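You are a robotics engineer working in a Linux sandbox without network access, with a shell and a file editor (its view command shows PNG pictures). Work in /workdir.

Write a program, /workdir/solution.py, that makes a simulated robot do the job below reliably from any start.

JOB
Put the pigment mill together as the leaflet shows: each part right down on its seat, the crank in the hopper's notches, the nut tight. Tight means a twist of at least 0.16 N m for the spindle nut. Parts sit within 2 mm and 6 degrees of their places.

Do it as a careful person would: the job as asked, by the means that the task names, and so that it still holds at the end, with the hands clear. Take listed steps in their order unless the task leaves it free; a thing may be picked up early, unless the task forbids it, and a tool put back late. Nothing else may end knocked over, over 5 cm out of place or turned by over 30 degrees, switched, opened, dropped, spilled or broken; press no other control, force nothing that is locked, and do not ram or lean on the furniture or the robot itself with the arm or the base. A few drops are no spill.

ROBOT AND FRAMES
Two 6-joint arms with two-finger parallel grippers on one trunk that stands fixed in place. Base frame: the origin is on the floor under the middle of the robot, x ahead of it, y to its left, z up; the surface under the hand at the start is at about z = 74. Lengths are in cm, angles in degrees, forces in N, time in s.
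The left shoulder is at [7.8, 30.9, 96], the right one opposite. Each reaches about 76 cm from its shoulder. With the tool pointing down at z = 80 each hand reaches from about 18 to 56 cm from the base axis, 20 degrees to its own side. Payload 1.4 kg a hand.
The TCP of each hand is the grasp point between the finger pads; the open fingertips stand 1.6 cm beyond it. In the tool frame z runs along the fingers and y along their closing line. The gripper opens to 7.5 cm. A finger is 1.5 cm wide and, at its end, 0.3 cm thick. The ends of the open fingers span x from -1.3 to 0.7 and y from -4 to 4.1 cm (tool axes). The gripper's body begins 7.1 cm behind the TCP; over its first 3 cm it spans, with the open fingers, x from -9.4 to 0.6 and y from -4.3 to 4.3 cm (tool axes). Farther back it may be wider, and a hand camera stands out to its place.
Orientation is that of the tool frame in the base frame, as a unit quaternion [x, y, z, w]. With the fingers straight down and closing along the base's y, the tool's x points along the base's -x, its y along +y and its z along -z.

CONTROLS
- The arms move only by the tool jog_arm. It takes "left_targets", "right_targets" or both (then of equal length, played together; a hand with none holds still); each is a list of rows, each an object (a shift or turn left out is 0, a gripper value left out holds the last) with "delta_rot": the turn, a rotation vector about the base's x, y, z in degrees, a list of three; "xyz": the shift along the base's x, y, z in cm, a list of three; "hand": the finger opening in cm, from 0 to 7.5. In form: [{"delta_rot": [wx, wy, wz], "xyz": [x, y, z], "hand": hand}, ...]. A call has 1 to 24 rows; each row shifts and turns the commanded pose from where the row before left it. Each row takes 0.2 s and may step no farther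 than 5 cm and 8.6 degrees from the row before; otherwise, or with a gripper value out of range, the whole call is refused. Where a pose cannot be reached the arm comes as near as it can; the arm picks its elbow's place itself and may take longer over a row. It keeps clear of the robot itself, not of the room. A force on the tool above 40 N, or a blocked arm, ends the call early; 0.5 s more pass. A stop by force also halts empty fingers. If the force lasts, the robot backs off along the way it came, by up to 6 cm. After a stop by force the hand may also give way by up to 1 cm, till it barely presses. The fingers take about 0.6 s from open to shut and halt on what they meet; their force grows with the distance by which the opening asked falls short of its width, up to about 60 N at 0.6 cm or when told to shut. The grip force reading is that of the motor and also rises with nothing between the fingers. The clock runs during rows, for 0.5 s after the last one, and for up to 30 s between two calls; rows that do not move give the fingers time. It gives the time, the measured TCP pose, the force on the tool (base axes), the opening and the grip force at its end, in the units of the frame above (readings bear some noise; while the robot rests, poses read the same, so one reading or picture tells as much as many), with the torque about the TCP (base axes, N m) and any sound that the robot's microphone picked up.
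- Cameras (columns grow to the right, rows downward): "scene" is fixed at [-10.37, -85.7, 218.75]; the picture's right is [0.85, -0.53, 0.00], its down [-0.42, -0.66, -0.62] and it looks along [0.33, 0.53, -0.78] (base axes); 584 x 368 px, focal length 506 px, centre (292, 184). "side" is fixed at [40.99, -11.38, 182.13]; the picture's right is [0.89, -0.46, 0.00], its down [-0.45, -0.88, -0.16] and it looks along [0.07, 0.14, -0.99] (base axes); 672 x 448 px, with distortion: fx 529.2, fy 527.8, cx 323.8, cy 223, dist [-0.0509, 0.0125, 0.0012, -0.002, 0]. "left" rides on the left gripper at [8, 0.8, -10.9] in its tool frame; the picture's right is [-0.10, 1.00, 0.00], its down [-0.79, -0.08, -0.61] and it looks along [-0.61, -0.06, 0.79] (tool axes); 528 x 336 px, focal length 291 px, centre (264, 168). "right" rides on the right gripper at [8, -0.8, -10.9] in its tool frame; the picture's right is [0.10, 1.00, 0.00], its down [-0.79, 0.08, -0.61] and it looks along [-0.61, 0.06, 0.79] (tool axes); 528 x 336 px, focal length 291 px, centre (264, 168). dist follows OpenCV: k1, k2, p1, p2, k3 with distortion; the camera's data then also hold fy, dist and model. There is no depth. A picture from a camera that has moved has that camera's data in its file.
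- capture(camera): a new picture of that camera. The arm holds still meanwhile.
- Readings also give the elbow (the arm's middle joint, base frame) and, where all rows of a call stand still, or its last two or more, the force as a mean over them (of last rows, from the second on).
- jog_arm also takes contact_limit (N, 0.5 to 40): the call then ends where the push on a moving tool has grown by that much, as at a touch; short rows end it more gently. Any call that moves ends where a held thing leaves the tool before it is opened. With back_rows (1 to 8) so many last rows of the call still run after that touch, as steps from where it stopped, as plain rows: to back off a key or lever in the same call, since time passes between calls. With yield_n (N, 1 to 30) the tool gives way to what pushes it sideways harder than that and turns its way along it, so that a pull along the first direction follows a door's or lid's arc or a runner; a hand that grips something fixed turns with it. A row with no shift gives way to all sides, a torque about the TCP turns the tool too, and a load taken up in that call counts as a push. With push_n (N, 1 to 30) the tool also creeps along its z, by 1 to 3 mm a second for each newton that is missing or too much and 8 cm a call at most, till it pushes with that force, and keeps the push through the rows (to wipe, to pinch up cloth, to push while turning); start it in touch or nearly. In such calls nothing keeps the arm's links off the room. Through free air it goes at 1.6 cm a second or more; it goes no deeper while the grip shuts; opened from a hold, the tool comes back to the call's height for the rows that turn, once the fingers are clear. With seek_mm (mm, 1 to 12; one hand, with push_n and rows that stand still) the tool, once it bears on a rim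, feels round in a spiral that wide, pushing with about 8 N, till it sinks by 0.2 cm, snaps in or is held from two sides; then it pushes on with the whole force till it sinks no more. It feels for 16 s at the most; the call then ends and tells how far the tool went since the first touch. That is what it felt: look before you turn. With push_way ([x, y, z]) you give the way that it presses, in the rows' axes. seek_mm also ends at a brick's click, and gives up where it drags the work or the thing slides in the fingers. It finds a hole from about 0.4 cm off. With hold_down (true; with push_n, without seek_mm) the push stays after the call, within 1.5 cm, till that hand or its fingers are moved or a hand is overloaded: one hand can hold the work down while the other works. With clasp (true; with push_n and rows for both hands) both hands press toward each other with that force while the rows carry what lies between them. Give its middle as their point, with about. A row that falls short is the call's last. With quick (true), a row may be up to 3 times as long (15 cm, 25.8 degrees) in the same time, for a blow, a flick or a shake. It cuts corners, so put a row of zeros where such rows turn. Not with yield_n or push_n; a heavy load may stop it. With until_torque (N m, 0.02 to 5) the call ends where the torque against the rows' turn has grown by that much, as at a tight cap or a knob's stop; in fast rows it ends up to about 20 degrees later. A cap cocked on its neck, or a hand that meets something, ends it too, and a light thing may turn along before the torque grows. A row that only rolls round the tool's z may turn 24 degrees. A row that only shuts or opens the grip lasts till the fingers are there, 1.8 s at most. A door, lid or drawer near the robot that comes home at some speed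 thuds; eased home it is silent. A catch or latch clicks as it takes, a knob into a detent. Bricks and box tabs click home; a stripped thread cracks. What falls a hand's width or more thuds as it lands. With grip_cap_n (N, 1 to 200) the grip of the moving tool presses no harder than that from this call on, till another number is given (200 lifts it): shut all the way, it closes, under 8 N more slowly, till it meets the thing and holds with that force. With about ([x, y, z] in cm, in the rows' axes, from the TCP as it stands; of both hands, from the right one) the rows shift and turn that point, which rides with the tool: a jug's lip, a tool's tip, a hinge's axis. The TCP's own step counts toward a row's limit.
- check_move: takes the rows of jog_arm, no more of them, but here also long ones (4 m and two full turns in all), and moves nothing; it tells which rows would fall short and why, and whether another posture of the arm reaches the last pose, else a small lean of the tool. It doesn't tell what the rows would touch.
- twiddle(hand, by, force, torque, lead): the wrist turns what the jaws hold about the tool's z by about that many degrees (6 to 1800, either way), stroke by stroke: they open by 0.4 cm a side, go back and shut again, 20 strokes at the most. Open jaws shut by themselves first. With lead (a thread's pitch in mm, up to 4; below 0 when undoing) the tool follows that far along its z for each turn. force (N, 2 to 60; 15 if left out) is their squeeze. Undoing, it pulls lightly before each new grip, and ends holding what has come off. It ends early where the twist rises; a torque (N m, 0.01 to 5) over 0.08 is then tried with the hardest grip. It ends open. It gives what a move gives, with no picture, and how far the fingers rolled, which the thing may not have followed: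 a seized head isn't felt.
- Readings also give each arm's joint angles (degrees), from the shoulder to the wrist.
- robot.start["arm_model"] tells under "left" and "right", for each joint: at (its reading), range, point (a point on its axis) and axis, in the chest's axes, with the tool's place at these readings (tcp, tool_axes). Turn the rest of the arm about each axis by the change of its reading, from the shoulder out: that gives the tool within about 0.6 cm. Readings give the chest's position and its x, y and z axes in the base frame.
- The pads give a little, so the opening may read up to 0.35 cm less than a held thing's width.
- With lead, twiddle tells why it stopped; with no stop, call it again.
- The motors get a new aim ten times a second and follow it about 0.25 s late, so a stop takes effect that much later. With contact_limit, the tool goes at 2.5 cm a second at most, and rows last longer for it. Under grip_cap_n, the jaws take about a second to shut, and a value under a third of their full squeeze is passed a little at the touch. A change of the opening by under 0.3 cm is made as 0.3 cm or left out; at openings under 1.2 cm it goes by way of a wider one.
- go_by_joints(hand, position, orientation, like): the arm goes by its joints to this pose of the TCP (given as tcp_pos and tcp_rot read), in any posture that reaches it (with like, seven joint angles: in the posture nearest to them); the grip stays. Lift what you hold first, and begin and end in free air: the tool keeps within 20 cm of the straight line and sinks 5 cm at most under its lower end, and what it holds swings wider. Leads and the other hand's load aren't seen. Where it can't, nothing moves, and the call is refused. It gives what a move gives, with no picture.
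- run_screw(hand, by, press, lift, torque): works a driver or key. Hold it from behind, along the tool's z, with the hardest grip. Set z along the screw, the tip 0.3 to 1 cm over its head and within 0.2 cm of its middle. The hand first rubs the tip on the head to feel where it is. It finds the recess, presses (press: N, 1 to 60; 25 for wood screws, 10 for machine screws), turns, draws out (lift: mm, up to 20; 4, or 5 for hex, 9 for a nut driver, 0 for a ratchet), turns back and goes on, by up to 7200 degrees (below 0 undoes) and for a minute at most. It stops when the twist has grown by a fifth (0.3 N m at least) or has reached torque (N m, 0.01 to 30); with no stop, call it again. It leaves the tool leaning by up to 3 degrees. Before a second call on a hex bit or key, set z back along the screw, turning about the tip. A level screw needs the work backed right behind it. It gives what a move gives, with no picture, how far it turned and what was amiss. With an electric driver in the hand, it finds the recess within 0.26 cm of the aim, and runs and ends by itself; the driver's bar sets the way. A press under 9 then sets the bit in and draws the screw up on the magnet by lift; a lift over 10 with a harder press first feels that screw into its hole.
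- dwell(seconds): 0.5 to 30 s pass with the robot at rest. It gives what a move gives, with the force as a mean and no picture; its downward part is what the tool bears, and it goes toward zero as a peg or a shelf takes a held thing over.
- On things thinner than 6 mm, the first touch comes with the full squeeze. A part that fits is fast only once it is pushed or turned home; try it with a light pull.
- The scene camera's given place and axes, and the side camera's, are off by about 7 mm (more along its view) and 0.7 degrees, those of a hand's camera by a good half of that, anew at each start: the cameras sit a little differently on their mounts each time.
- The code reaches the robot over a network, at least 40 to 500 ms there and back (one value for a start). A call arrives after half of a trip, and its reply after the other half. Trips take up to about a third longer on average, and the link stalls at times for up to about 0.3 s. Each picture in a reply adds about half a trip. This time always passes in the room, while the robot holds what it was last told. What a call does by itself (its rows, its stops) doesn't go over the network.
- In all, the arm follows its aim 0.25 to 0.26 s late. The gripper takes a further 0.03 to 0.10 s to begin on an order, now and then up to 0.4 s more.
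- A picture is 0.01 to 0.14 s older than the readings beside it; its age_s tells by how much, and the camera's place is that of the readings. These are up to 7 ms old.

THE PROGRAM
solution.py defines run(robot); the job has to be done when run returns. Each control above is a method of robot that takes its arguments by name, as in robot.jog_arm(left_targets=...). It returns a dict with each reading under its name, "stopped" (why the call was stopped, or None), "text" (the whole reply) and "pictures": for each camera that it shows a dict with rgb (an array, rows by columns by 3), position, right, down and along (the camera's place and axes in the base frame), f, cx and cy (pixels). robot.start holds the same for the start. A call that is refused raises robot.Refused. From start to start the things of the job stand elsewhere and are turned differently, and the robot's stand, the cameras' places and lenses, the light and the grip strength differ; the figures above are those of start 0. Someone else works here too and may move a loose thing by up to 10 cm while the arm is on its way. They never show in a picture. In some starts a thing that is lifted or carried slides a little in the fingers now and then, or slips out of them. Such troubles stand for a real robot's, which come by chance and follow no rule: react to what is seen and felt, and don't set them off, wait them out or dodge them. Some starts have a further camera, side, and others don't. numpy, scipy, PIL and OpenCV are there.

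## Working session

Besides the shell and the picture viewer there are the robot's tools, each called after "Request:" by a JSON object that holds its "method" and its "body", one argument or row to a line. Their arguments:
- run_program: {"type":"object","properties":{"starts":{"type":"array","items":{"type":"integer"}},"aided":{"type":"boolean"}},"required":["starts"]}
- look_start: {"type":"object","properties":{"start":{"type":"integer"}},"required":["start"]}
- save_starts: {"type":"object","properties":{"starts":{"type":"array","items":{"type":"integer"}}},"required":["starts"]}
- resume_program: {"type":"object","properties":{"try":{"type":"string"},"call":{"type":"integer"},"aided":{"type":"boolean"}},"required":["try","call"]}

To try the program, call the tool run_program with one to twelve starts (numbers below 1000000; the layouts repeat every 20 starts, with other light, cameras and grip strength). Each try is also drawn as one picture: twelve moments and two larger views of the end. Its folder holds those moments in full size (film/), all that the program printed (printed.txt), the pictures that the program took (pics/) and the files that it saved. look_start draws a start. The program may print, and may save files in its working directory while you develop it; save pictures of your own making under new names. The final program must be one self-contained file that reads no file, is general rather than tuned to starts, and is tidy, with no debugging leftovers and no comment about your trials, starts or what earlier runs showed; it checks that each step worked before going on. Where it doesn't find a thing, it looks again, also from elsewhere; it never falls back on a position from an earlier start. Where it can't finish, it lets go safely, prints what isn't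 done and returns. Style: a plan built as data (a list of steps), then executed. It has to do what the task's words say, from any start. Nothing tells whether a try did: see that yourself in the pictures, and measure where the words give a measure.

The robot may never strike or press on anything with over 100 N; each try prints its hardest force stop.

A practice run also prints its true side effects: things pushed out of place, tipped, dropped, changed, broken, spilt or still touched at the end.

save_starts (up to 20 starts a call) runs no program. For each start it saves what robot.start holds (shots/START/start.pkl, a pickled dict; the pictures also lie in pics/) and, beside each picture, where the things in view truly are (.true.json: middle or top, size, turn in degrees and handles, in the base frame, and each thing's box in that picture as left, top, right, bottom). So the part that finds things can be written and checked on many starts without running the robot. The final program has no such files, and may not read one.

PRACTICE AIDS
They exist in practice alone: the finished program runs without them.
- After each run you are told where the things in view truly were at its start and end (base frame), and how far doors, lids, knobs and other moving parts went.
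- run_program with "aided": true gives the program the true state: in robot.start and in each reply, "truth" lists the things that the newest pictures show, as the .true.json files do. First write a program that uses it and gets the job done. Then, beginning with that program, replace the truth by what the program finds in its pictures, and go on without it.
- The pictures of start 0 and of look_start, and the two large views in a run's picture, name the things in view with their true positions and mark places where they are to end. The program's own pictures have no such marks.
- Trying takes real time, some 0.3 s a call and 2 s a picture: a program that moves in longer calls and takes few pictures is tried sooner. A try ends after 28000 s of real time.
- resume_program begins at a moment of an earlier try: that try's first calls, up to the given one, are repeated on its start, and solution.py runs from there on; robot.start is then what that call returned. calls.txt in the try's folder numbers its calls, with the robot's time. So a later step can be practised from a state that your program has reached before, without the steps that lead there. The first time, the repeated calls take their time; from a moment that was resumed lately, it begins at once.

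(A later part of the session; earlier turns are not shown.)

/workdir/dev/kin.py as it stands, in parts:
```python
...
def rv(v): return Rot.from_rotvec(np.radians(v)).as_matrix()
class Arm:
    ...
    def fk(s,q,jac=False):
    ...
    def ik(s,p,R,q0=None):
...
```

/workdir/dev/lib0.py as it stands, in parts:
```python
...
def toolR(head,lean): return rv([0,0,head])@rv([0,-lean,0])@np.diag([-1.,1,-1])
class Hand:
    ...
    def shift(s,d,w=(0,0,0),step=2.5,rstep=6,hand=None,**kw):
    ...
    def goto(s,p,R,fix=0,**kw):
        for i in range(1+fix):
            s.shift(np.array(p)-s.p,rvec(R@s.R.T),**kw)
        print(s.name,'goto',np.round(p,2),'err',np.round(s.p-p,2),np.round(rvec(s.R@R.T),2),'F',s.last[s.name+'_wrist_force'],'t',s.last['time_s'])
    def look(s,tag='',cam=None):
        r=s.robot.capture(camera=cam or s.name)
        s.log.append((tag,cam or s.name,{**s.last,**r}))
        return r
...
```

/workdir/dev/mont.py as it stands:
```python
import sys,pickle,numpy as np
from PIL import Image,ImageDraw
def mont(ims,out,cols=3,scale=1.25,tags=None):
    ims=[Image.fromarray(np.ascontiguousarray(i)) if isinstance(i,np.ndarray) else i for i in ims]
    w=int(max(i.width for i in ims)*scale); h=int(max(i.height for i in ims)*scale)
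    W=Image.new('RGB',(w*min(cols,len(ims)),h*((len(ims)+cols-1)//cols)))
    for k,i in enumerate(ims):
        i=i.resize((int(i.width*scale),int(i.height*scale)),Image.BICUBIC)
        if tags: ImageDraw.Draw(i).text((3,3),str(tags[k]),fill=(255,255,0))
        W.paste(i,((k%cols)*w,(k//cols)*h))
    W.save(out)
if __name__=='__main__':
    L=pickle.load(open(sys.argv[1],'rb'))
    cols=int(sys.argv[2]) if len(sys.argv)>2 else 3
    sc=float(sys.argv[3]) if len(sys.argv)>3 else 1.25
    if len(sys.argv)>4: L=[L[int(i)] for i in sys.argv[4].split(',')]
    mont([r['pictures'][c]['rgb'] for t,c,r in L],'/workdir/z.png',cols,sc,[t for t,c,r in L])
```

View /workdir/z.png

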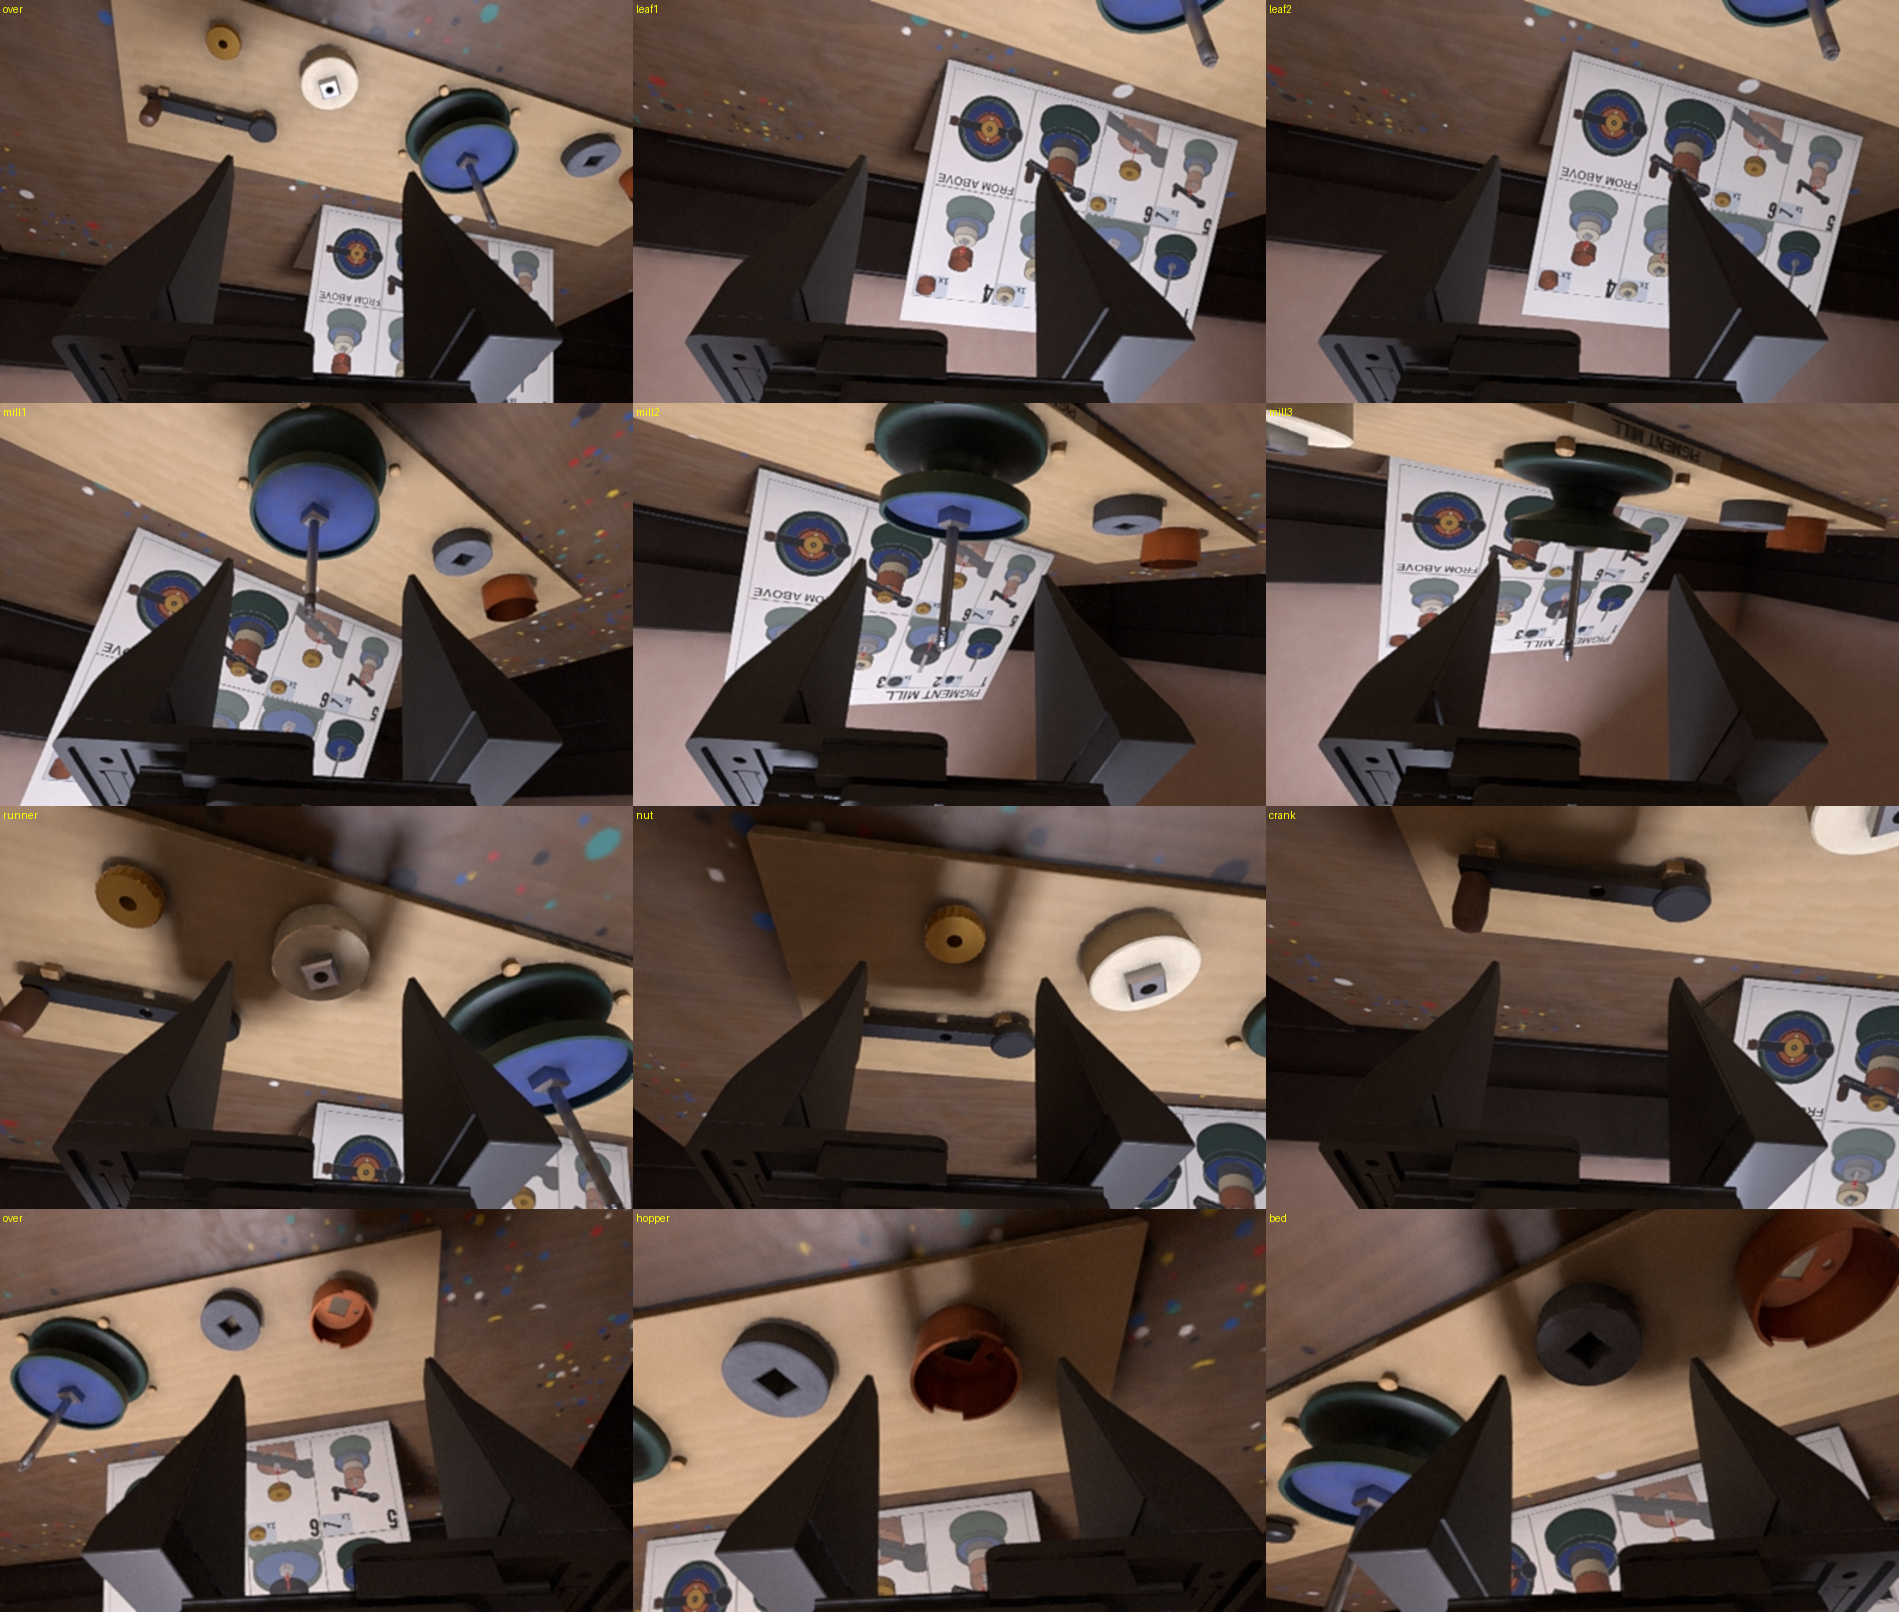

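```bash
cd /workdir; cat > dev/crop.py <<'EOF'
import sys,pickle,numpy as np
from PIL import Image,ImageDraw
def crops(items,out='/workdir/z.png',size=600,cols=3,rot=True,gamma=1.0):
    W=Image.new('RGB',(size*min(cols,len(items)),size*((len(items)+cols-1)//cols)))
    for k,(rgb,cx,cy,h) in enumerate(items):
        rgb=(255*(rgb/255.)**gamma).astype(np.uint8)
        im=Image.fromarray(rgb).crop((int(cx-h),int(cy-h),int(cx+h),int(cy+h))).resize((size,size),Image.BICUBIC)
        if rot: im=im.rotate(180)
        W.paste(im,((k%cols)*size,(k//cols)*size))
    W.save(out)
EOF
python3 - <<'EOF'
import sys; sys.path.insert(0,'dev')
from crop import *
L=pickle.load(open('runs/004_start0/log.pkl','rb'))
I=[r['pictures'][c]['rgb'] for t,c,r in L]
crops([(I[1],340,110,90),(I[4],268,110,110),(I[5],265,110,110),(I[1],470,40,45),(I[8],270,65,115),(I[10],277,130,60)],gamma=.7,size=560)
print(L[1][2]['truth'])
EOF
```

```text
[{'name': 'bedstone', 'centre': [52.0, 15.0, 76.3], 'size': [5.6, 5.6, 2.0], 'yaw': -70.0, 'tilt': 0, 'foot_top_z': [75.3, 77.3]}, {'name': 'runner stone', 'centre': [52.0, -18.5, 76.8], 'size': [5.6, 5.6, 3.0], 'yaw': -55.0, 'tilt': 0, 'foot_top_z': [75.3, 78.3]}, {'name': 'copper hopper', 'centre': [52.8, 25.5, 77.0], 'size': [5.5, 5.6, 3.4], 'yaw': -30.0, 'tilt': 0, 'foot_top_z': [75.3, 78.7]}, {'name': 'crank', 'centre': [59.8, -29.0, 78.1], 'size': [13.8, 3.2, 4.0], 'yaw': -90.0, 'tilt': 0, 'foot_top_z': [76.1, 80.1]}, {'name': 'spindle nut', 'centre': [51.4, -29.0, 76.0], 'size': [3.2, 3.2, 1.5], 'yaw': -90.0, 'tilt': 0, 'foot_top_z': [75.3, 76.8]}, {'name': 'mill base', 'centre': [54.4, -2.0, 82.3], 'size': [11.6, 11.6, 14.1], 'yaw': -90.0, 'tilt': 0, 'foot_top_z': [75.3, 89.4]}, {'name': 'kit board', 'centre': [57.8, -2.0, 75.0], 'size': [74.0, 20.0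, 2.1], 'yaw': -90.0, 'tilt': 0, 'foot_top_z': [74.0, 76.1]}, {'name': 'leaflet', 'centre': [81.6, 8.8, 87.3], 'size': [42.0, 19.3, 26.5], 'yaw': -89.0, 'tilt': 0, 'foot_top_z': [74.0, 100.5]}]
```

View /workdir/z.png

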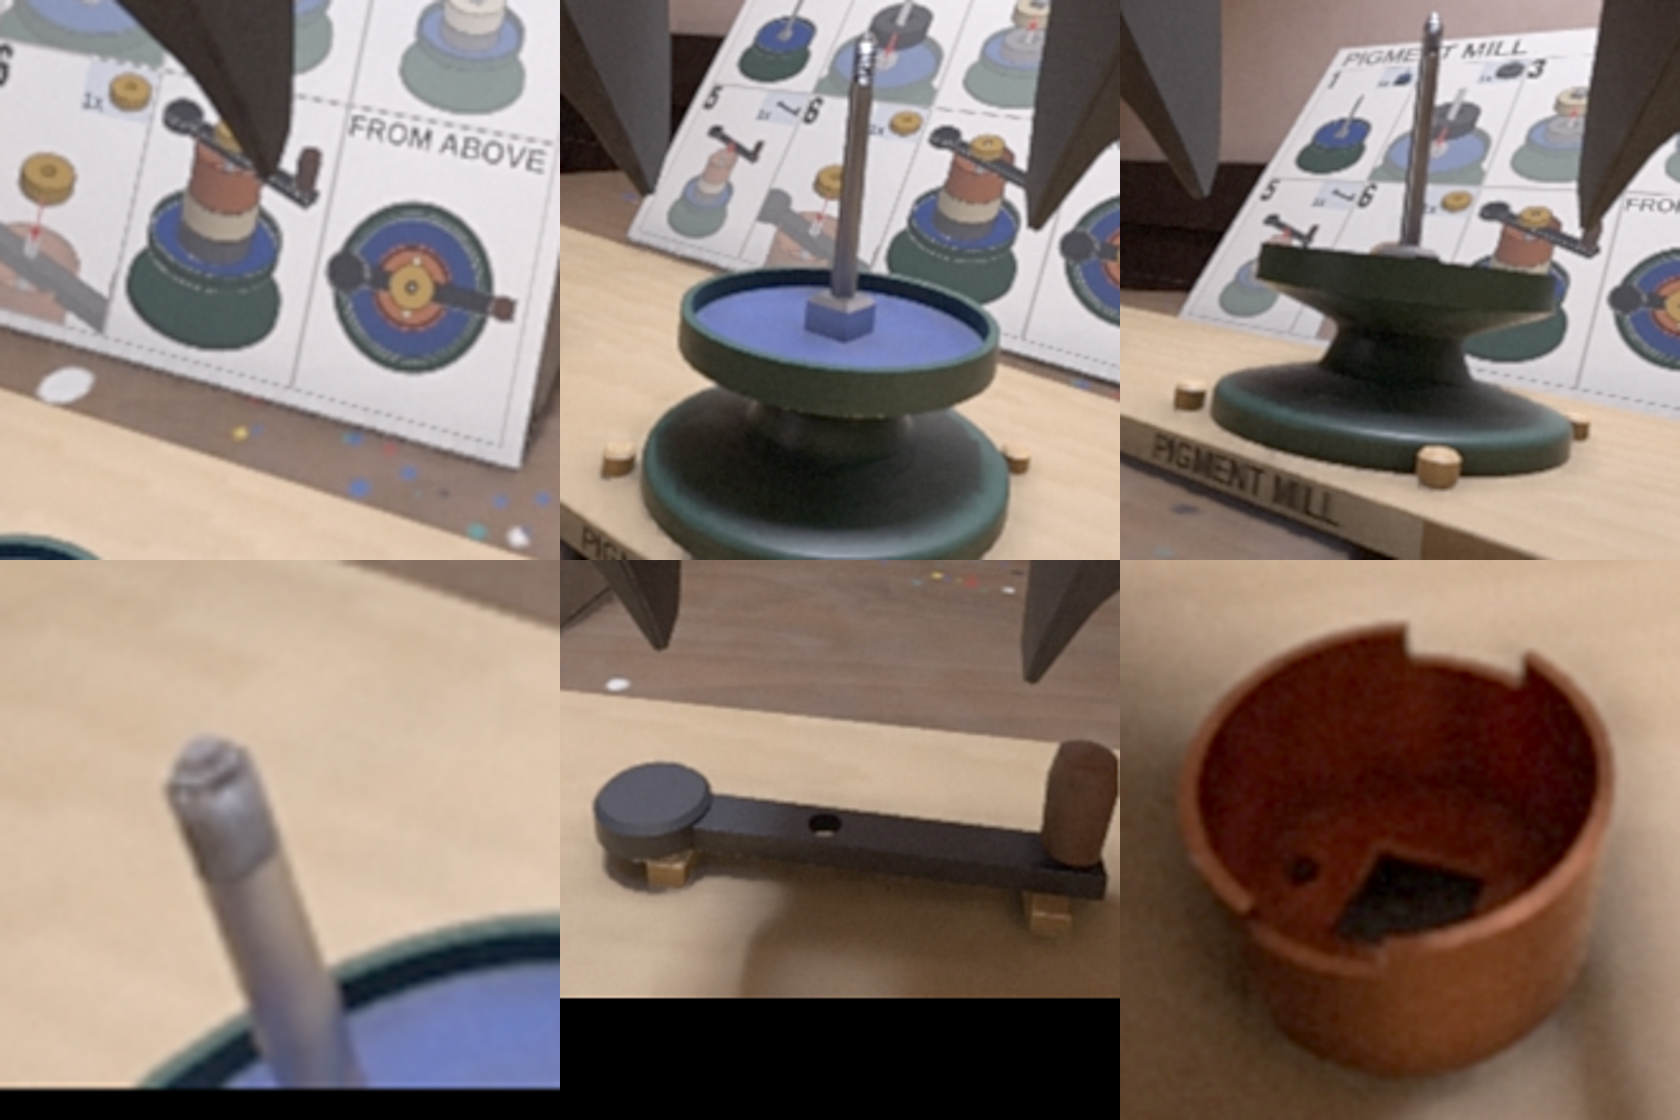

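```bash
cd /workdir/dev; cat > e2.py <<'EOF'
def run(robot):
    r=Hand(robot,'right')
    rec=[]
    r.goto([42,-16,98],toolR(30,38))
    r.goto([50,-5,94],toolR(30,38))
    def st(d,w=(0,0,0),tag=''):
        r.shift(d,w); rec.append((tag,np.array(d,float),np.array(w,float),{k:v for k,v in r.last.items() if k not in('pictures','truth','text')}))
    st([0,0,0]); st([0,0,0])
    for ax in range(3):
        e=np.eye(3)[ax]
        for sg,n in ((-1,6),(1,10),(-1,4)):
            for i in range(n): st(e*.3*sg,tag='xyz'[ax])
    for ax in range(3):
        e=np.eye(3)[ax]
        for sg,n in ((-1,5),(1,10),(-1,5)):
            for i in range(n): st([0,0,0],e*1.2*sg,tag='abc'[ax])
    r.last=robot.dwell(seconds=5); st([0,0,0])
    pickle.dump((robot.start['arm_model'],rec),open('log.pkl','wb'))
EOF
cat lib0.py e2.py > ../solution.py
```

```text
(no output)
```

Request:
{"method": "run_program", "body": {
  "starts": [1,2]
}}

```text
start 1: the program ran to its end; ended at 106 s after 126 calls; force stops 0; side effects: none; picture: runs/005_start1/film.png
truly, at the start (base frame, cm): bedstone middle [52.0, 15.0, 76.3], turned -70.0 degrees; runner stone middle [52.0, -18.5, 76.8], turned -55.0 degrees; copper hopper middle [52.8, 25.5, 77.0], turned -30.0 degrees; crank middle [59.8, -29.0, 78.1], turned -90.0 degrees; spindle nut middle [51.4, -29.0, 76.0], turned -90.0 degrees
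truly, at the end (base frame, cm): bedstone middle [52.0, 15.0, 76.3], turned -70.0 degrees; runner stone middle [52.0, -18.5, 76.8], turned -55.0 degrees; copper hopper middle [52.8, 25.5, 77.0], turned -30.0 degrees; crank middle [59.8, -29.0, 78.1], turned -90.0 degrees; spindle nut middle [51.4, -29.0, 76.0], turned -90.0 degrees; mill base middle [54.4, -2.0, 82.3], turned -90.0 degrees; kit board middle [57.8, -2.0, 75.0], turned -90.0 degrees; leaflet middle [83.2, -6.3, 87.3], turned -96.0 degrees
right goto [ 42 -16  98] err [-0.48 -0.05 -0.18] [-0.35  1.15  0.77] F [-3.5, -1.3, -1.1] t 3.6
right goto [50 -5 94] err [ 0.38 -0.01  0.14] [ 0.48 -0.99  0.38] F [-4.0, -2.2, -1.3] t 5.3

start 2: the program ran to its end; ended at 130 s after 126 calls; force stops 0; side effects: none; picture: runs/005_start2/film.png
truly, at the start (base frame, cm): bedstone middle [52.0, 15.0, 76.3], turned -70.0 degrees; runner stone middle [52.0, -18.5, 76.8], turned -55.0 degrees; copper hopper middle [52.8, 25.5, 77.0], turned -30.0 degrees; crank middle [59.8, -29.0, 78.1], turned -90.0 degrees; spindle nut middle [51.4, -29.0, 76.0], turned -90.0 degrees
truly, at the end (base frame, cm): bedstone middle [52.0, 15.0, 76.3], turned -70.0 degrees; runner stone middle [52.0, -18.5, 76.8], turned -55.0 degrees; copper hopper middle [52.8, 25.5, 77.0], turned -30.0 degrees; crank middle [59.8, -29.0, 78.1], turned -90.0 degrees; spindle nut middle [51.4, -29.0, 76.0], turned -90.0 degrees; mill base middle [54.4, -2.0, 82.3], turned -90.0 degrees; kit board middle [57.8, -2.0, 75.0], turned -90.0 degrees; leaflet middle [80.6, -7.9, 87.3], turned -91.0 degrees
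right goto [ 42 -16  98] err [-0.47 -0.18 -0.12] [-0.19  1.08  0.7 ] F [-3.1, -2.0, -1.5] t 3.7
right goto [50 -5 94] err [0.23 0.02 0.24] [ 0.27 -0.9   0.18] F [-4.3, -2.3, 0.0] t 5.6
```

```bash
cd /workdir/dev; cat > a2.py <<'EOF'
from kin import *
import sys
from PIL import Image,ImageDraw
def plot(series,out,W=1500,H=230):
    im=Image.new('RGB',(W,H*len(series)),'white'); d=ImageDraw.Draw(im)
    for k,(name,ys) in enumerate(series):
        lo=min(np.min(y) for y in ys); hi=max(np.max(y) for y in ys); hi+=1e-9
        d.text((5,k*H+2),f'{name} [{lo:.2f},{hi:.2f}]',fill='black'); d.line([(0,k*H),(W,k*H)],fill='gray')
        for y,c in zip(ys,['blue','red','green','orange','purple','black']):
            pts=[(10+i*(W-20)/(len(y)-1),k*H+H-10-(v-lo)/(hi-lo)*(H-25)) for i,v in enumerate(y)]
            d.line(pts,fill=c)
            for p in pts: d.ellipse([p[0]-1.5,p[1]-1.5,p[0]+1.5,p[1]+1.5],fill=c)
    im.save(out)
if __name__=='__main__':
    m,rec=pickle.load(open(sys.argv[1],'rb'))
    A=Arm(m['right'])
    p=np.array([50,-5,94.]); R=toolR(30,38)
    p0,R0=A.fk(A.at)
    Q=[];C=[];E=[]
    for tag,d,w,r in rec:
        p=p+d; R=rv(w)@R
        q=np.array(r['right_joint angles']); c,e=A.ik(p,R,q); Q.append(q);C.append(c)
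        pp,RR=A.fk(q); E.append(np.r_[pp-r['right_tcp_pos'],np.degrees((Rot.from_matrix(RR)*Rot.from_quat(r['right_tcp_rot']).inv()).as_rotvec())])
    Q=np.array(Q);C=np.array(C);E=np.array(E)
    print(E.mean(0).round(2),E.std(0).round(2))
    plot([(f'j{i}',[C[:,i],Q[:,i]]) for i in A.idx],'../z.png')
EOF
python3 a2.py ../runs/005_start1/log.pkl
```

```text
[-0.   -0.01 -0.   -0.   -0.01 -0.  ] [0.02 0.03 0.03 0.06 0.06 0.06]
```

View /workdir/z.png

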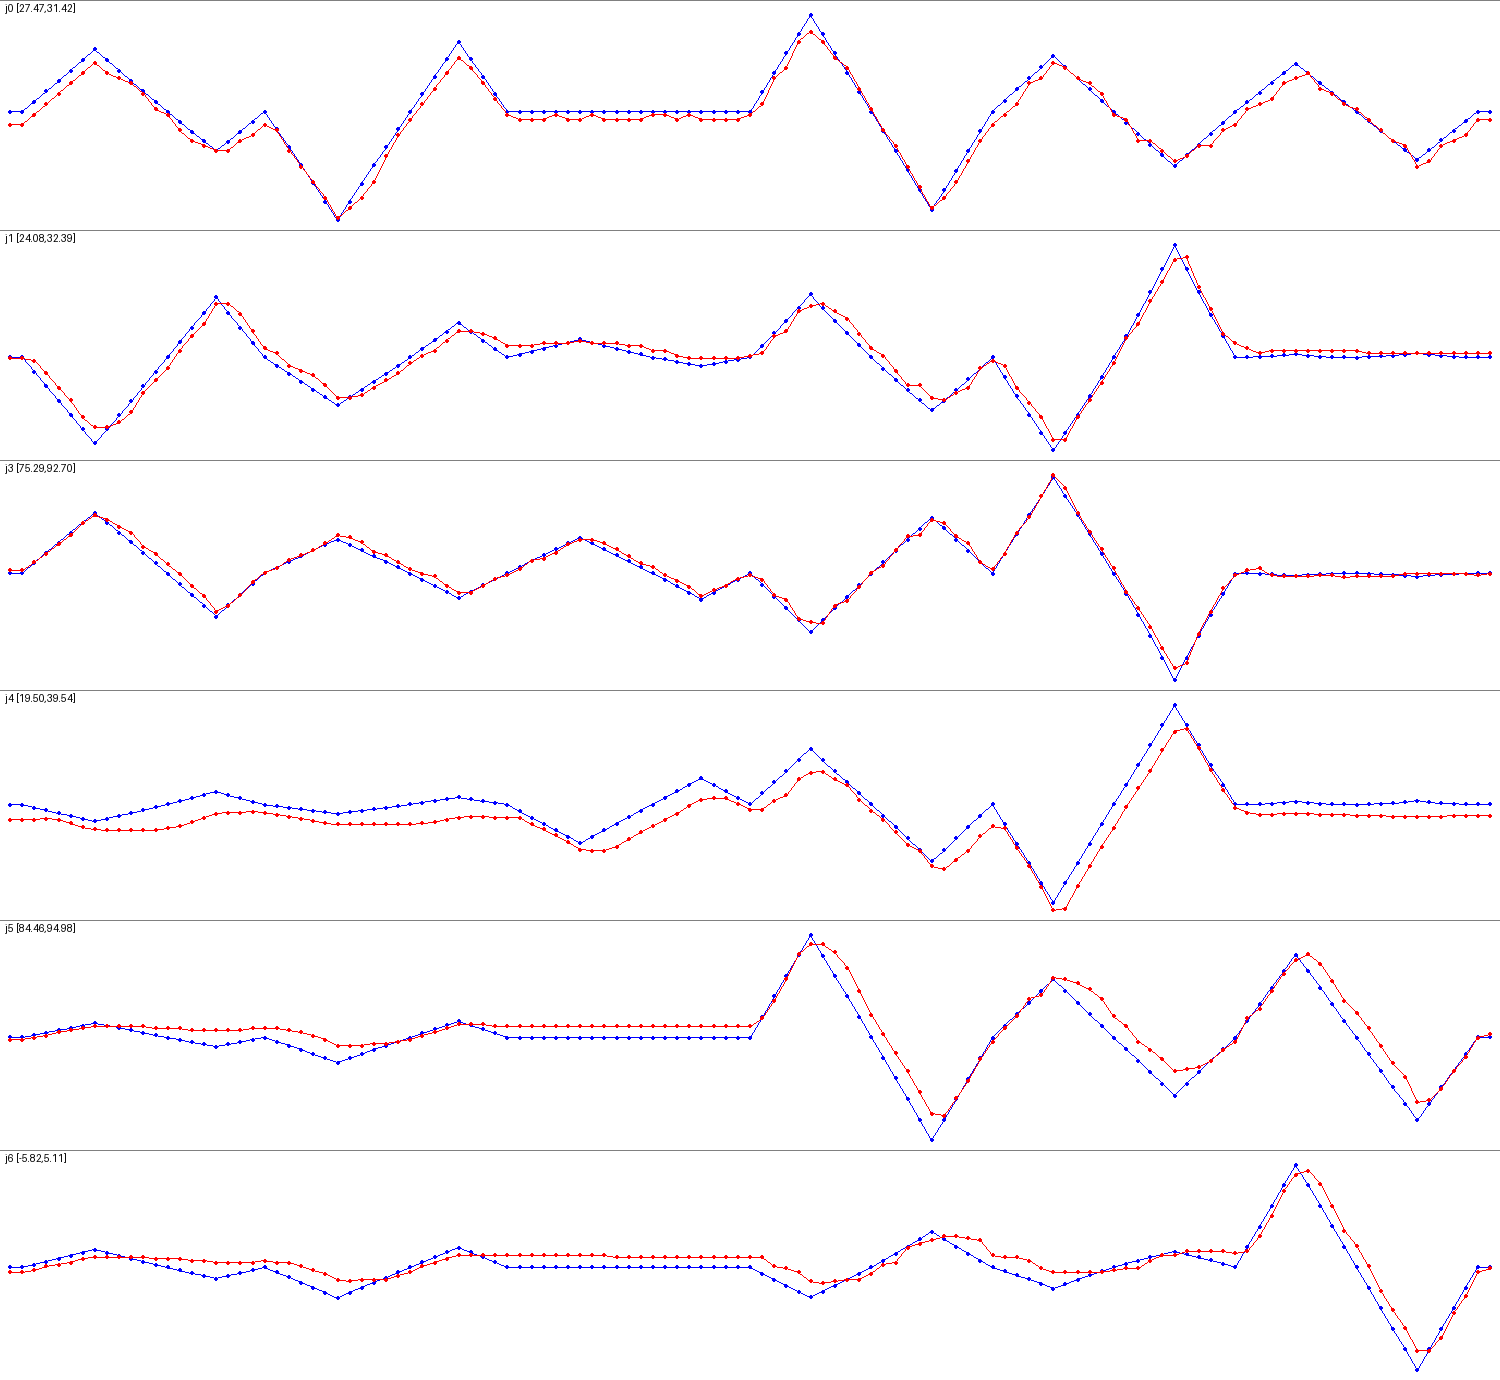

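```bash
cd /workdir/dev; cat > e3.py <<'EOF'
def run(robot):
    r=Hand(robot,'right'); l=Hand(robot,'left')
    def tour(h,poses):
        for tag,p,hd,ln in poses:
            h.goto(p,toolR(hd,ln)); h.look(tag)
    tour(r,[('o1',[38,-25,100],10,0),('o2',[42,-14,100],25,10),('m1',[48,-6,96],30,25),('m2',[52,-3.5,95],30,40),('m3',[52,-2,95],5,42),
      ('m4',[53,-5,95],55,42),('m5',[49,-5,88],30,40),('m6',[47,-6,84],30,40),('m7',[46,-7,88],30,20),('m8',[52,-11,88],70,45),('m9',[46,-12,92],40,20),
      ('r1',[48,-19,87],15,15),('r2',[50,-19,82],15,40),('r3',[50,-20,81],45,40),('r4',[50,-18,82],-15,40),
      ('n1',[49,-29,86],0,15),('n2',[50,-29,80],0,40),('c1',[55,-29,88],0,25),('c2',[56,-35,84],10,40),('c3',[57,-33,85],45,35),('c4',[57,-27,85],-35,35)])
    r.goto([38,-30,98],toolR(0,10))
    tour(l,[('o1',[38,25,100],-10,0),('o2',[42,12,100],-25,10),('m1',[47,3,96],-33,25),('m2',[52,0,95],-33,42),('m3',[51,-2,95],-10,45),
      ('m4',[53,1,95],-58,45),('m5',[49,1.5,88],-33,40),('m6',[47,3,84],-33,40),('m7',[46,3,88],-33,20),('m8',[52,7,88],-72,48),('m9',[45,9,92],-40,20),
      ('b1',[48,16,87],-15,15),('b2',[50,16,82],-15,40),('b3',[50,17,82],-45,40),('b4',[50,15,82],15,40),
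      ('h1',[49,26,88],0,10),('h2',[50,26,83],0,40),('h3',[50,27,83],-40,40),('h4',[50,24,83],35,40),('h5',[50,26,85],-10,5)])
    l.goto([38,30,98],toolR(0,10))
    pickle.dump((robot.start,r.log+l.log),open('log.pkl','wb'))
EOF
sed -i 's/^        print(s.name,.goto.*$/        pass/' lib0.py; cat lib0.py e3.py > ../solution.py
```

```text
(no output)
```

Request:
{"method": "run_program", "body": {
  "starts": [0,1,2,3],
  "aided": true
}}

```text
start 0: the program ran to its end; ended at 84 s after 84 calls; force stops 0; side effects: none; picture: runs/006_start0/film.png
truly, at the start (base frame, cm): bedstone middle [52.0, 15.0, 76.3], turned -70.0 degrees; runner stone middle [52.0, -18.5, 76.8], turned -55.0 degrees; copper hopper middle [52.8, 25.5, 77.0], turned -30.0 degrees; crank middle [59.8, -29.0, 78.1], turned -90.0 degrees; spindle nut middle [51.4, -29.0, 76.0], turned -90.0 degrees; mill base middle [54.4, -2.0, 82.3], turned -90.0 degrees; kit board middle [57.8, -2.0, 75.0], turned -90.0 degrees
truly, at the end (base frame, cm): bedstone middle [52.0, 15.0, 76.3], turned -70.0 degrees; runner stone middle [52.0, -18.5, 76.8], turned -55.0 degrees; copper hopper middle [52.8, 25.5, 77.0], turned -30.0 degrees; crank middle [59.8, -29.0, 78.1], turned -90.0 degrees; spindle nut middle [51.4, -29.0, 76.0], turned -90.0 degrees; mill base middle [54.4, -2.0, 82.3], turned -90.0 degrees; kit board middle [57.8, -2.0, 75.0], turned -90.0 degrees

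start 1: the program ran to its end; ended at 84 s after 84 calls; force stops 0; side effects: none; picture: runs/006_start1/film.png
truly, at the start (base frame, cm): bedstone middle [52.0, 15.0, 76.3], turned -70.0 degrees; runner stone middle [52.0, -18.5, 76.8], turned -55.0 degrees; copper hopper middle [52.8, 25.5, 77.0], turned -30.0 degrees; crank middle [59.8, -29.0, 78.1], turned -90.0 degrees; spindle nut middle [51.4, -29.0, 76.0], turned -90.0 degrees
truly, at the end (base frame, cm): bedstone middle [52.0, 15.0, 76.3], turned -70.0 degrees; runner stone middle [52.0, -18.5, 76.8], turned -55.0 degrees; copper hopper middle [52.8, 25.5, 77.0], turned -30.0 degrees; crank middle [59.8, -29.0, 78.1], turned -90.0 degrees; spindle nut middle [51.4, -29.0, 76.0], turned -90.0 degrees; mill base middle [54.4, -2.0, 82.3], turned -90.0 degrees; kit board middle [57.8, -2.0, 75.0], turned -90.0 degrees

start 2: the program ran to its end; ended at 103 s after 84 calls; force stops 0; side effects: none; picture: runs/006_start2/film.png
truly, at the start (base frame, cm): bedstone middle [52.0, 15.0, 76.3], turned -70.0 degrees; runner stone middle [52.0, -18.5, 76.8], turned -55.0 degrees; copper hopper middle [52.8, 25.5, 77.0], turned -30.0 degrees; crank middle [59.8, -29.0, 78.1], turned -90.0 degrees; spindle nut middle [51.4, -29.0, 76.0], turned -90.0 degrees
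truly, at the end (base frame, cm): bedstone middle [60.0, 11.8, 76.3], turned -67.0 degrees; runner stone middle [52.0, -18.5, 76.8], turned -55.0 degrees; copper hopper middle [52.8, 25.5, 77.0], turned -30.0 degrees; crank middle [59.8, -29.0, 78.1], turned -90.0 degrees; spindle nut middle [51.4, -29.0, 76.0], turned -90.0 degrees; mill base middle [54.4, -2.0, 82.3], turned -90.0 degrees; kit board middle [57.8, -2.0, 75.0], turned -90.0 degrees

start 3: the program ran to its end; ended at 104 s after 84 calls; force stops 0; side effects: none; picture: runs/006_start3/film.png
truly, at the start (base frame, cm): bedstone middle [52.0, 15.0, 76.3], turned -70.0 degrees; runner stone middle [52.0, -18.5, 76.8], turned -55.0 degrees; copper hopper middle [52.8, 25.5, 77.0], turned -30.0 degrees; crank middle [59.8, -29.0, 78.1], turned -90.0 degrees; spindle nut middle [51.4, -29.0, 76.0], turned -90.0 degrees
truly, at the end (base frame, cm): bedstone middle [52.0, 15.0, 76.3], turned -70.0 degrees; runner stone middle [52.0, -18.5, 76.8], turned -55.0 degrees; copper hopper middle [52.8, 25.5, 77.0], turned -30.0 degrees; crank middle [59.8, -29.0, 78.1], turned -90.0 degrees; spindle nut middle [51.4, -29.0, 76.0], turned -90.0 degrees; mill base middle [54.4, -2.0, 82.3], turned -90.0 degrees; kit board middle [57.8, -2.0, 75.0], turned -90.0 degrees
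```

```bash
cd /workdir; python3 - <<'EOF'
import sys; sys.path.insert(0,'dev')
from mont import *
st,L=pickle.load(open('runs/006_start2/log.pkl','rb'))
sel=[0,1,2,3,4,5,6,7,9,12,16,18,21,24,27,33,36,37,38,40]
mont([L[i][2]['pictures'][L[i][1]]['rgb'][::-1,::-1] for i in sel],'z.png',4,0.9,[f'{i} {L[i][0]}' for i in sel])
for i,(t,c,r) in enumerate(L):
    b=[o for o in r['truth'] if o['name']=='bedstone']
    print(i,t,b[0]['centre'][:2] if b else None,end='; ')
EOF
```

```text
0 o1 [52.0, 15.0]; 1 o2 [52.0, 15.0]; 2 m1 [52.0, 15.0]; 3 m2 [52.0, 15.0]; 4 m3 [52.0, 15.0]; 5 m4 [52.0, 15.0]; 6 m5 [52.0, 15.0]; 7 m6 [52.0, 15.0]; 8 m7 [52.0, 15.0]; 9 m8 [52.0, 15.0]; 10 m9 [52.0, 15.0]; 11 r1 [52.0, 15.0]; 12 r2 [52.0, 15.0]; 13 r3 [52.0, 15.0]; 14 r4 [52.0, 15.0]; 15 n1 [52.0, 15.0]; 16 n2 [52.0, 15.0]; 17 c1 [52.0, 15.0]; 18 c2 [52.0, 15.0]; 19 c3 [52.0, 15.0]; 20 c4 [52.0, 15.0]; 21 o1 [52.0, 15.0]; 22 o2 [52.0, 15.0]; 23 m1 [52.0, 15.0]; 24 m2 [52.0, 15.0]; 25 m3 [52.0, 15.0]; 26 m4 [52.0, 15.0]; 27 m5 [52.0, 15.0]; 28 m6 [52.0, 15.0]; 29 m7 [52.0, 15.0]; 30 m8 [52.0, 15.0]; 31 m9 [52.0, 15.0]; 32 b1 [52.0, 15.0]; 33 b2 [60.0, 11.8]; 34 b3 [60.0, 11.8]; 35 b4 [60.0, 11.8]; 36 h1 [60.0, 11.8]; 37 h2 [60.0, 11.8]; 38 h3 [60.0, 11.8]; 39 h4 [60.0, 11.8]; 40 h5 [60.0, 11.8]; 
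```

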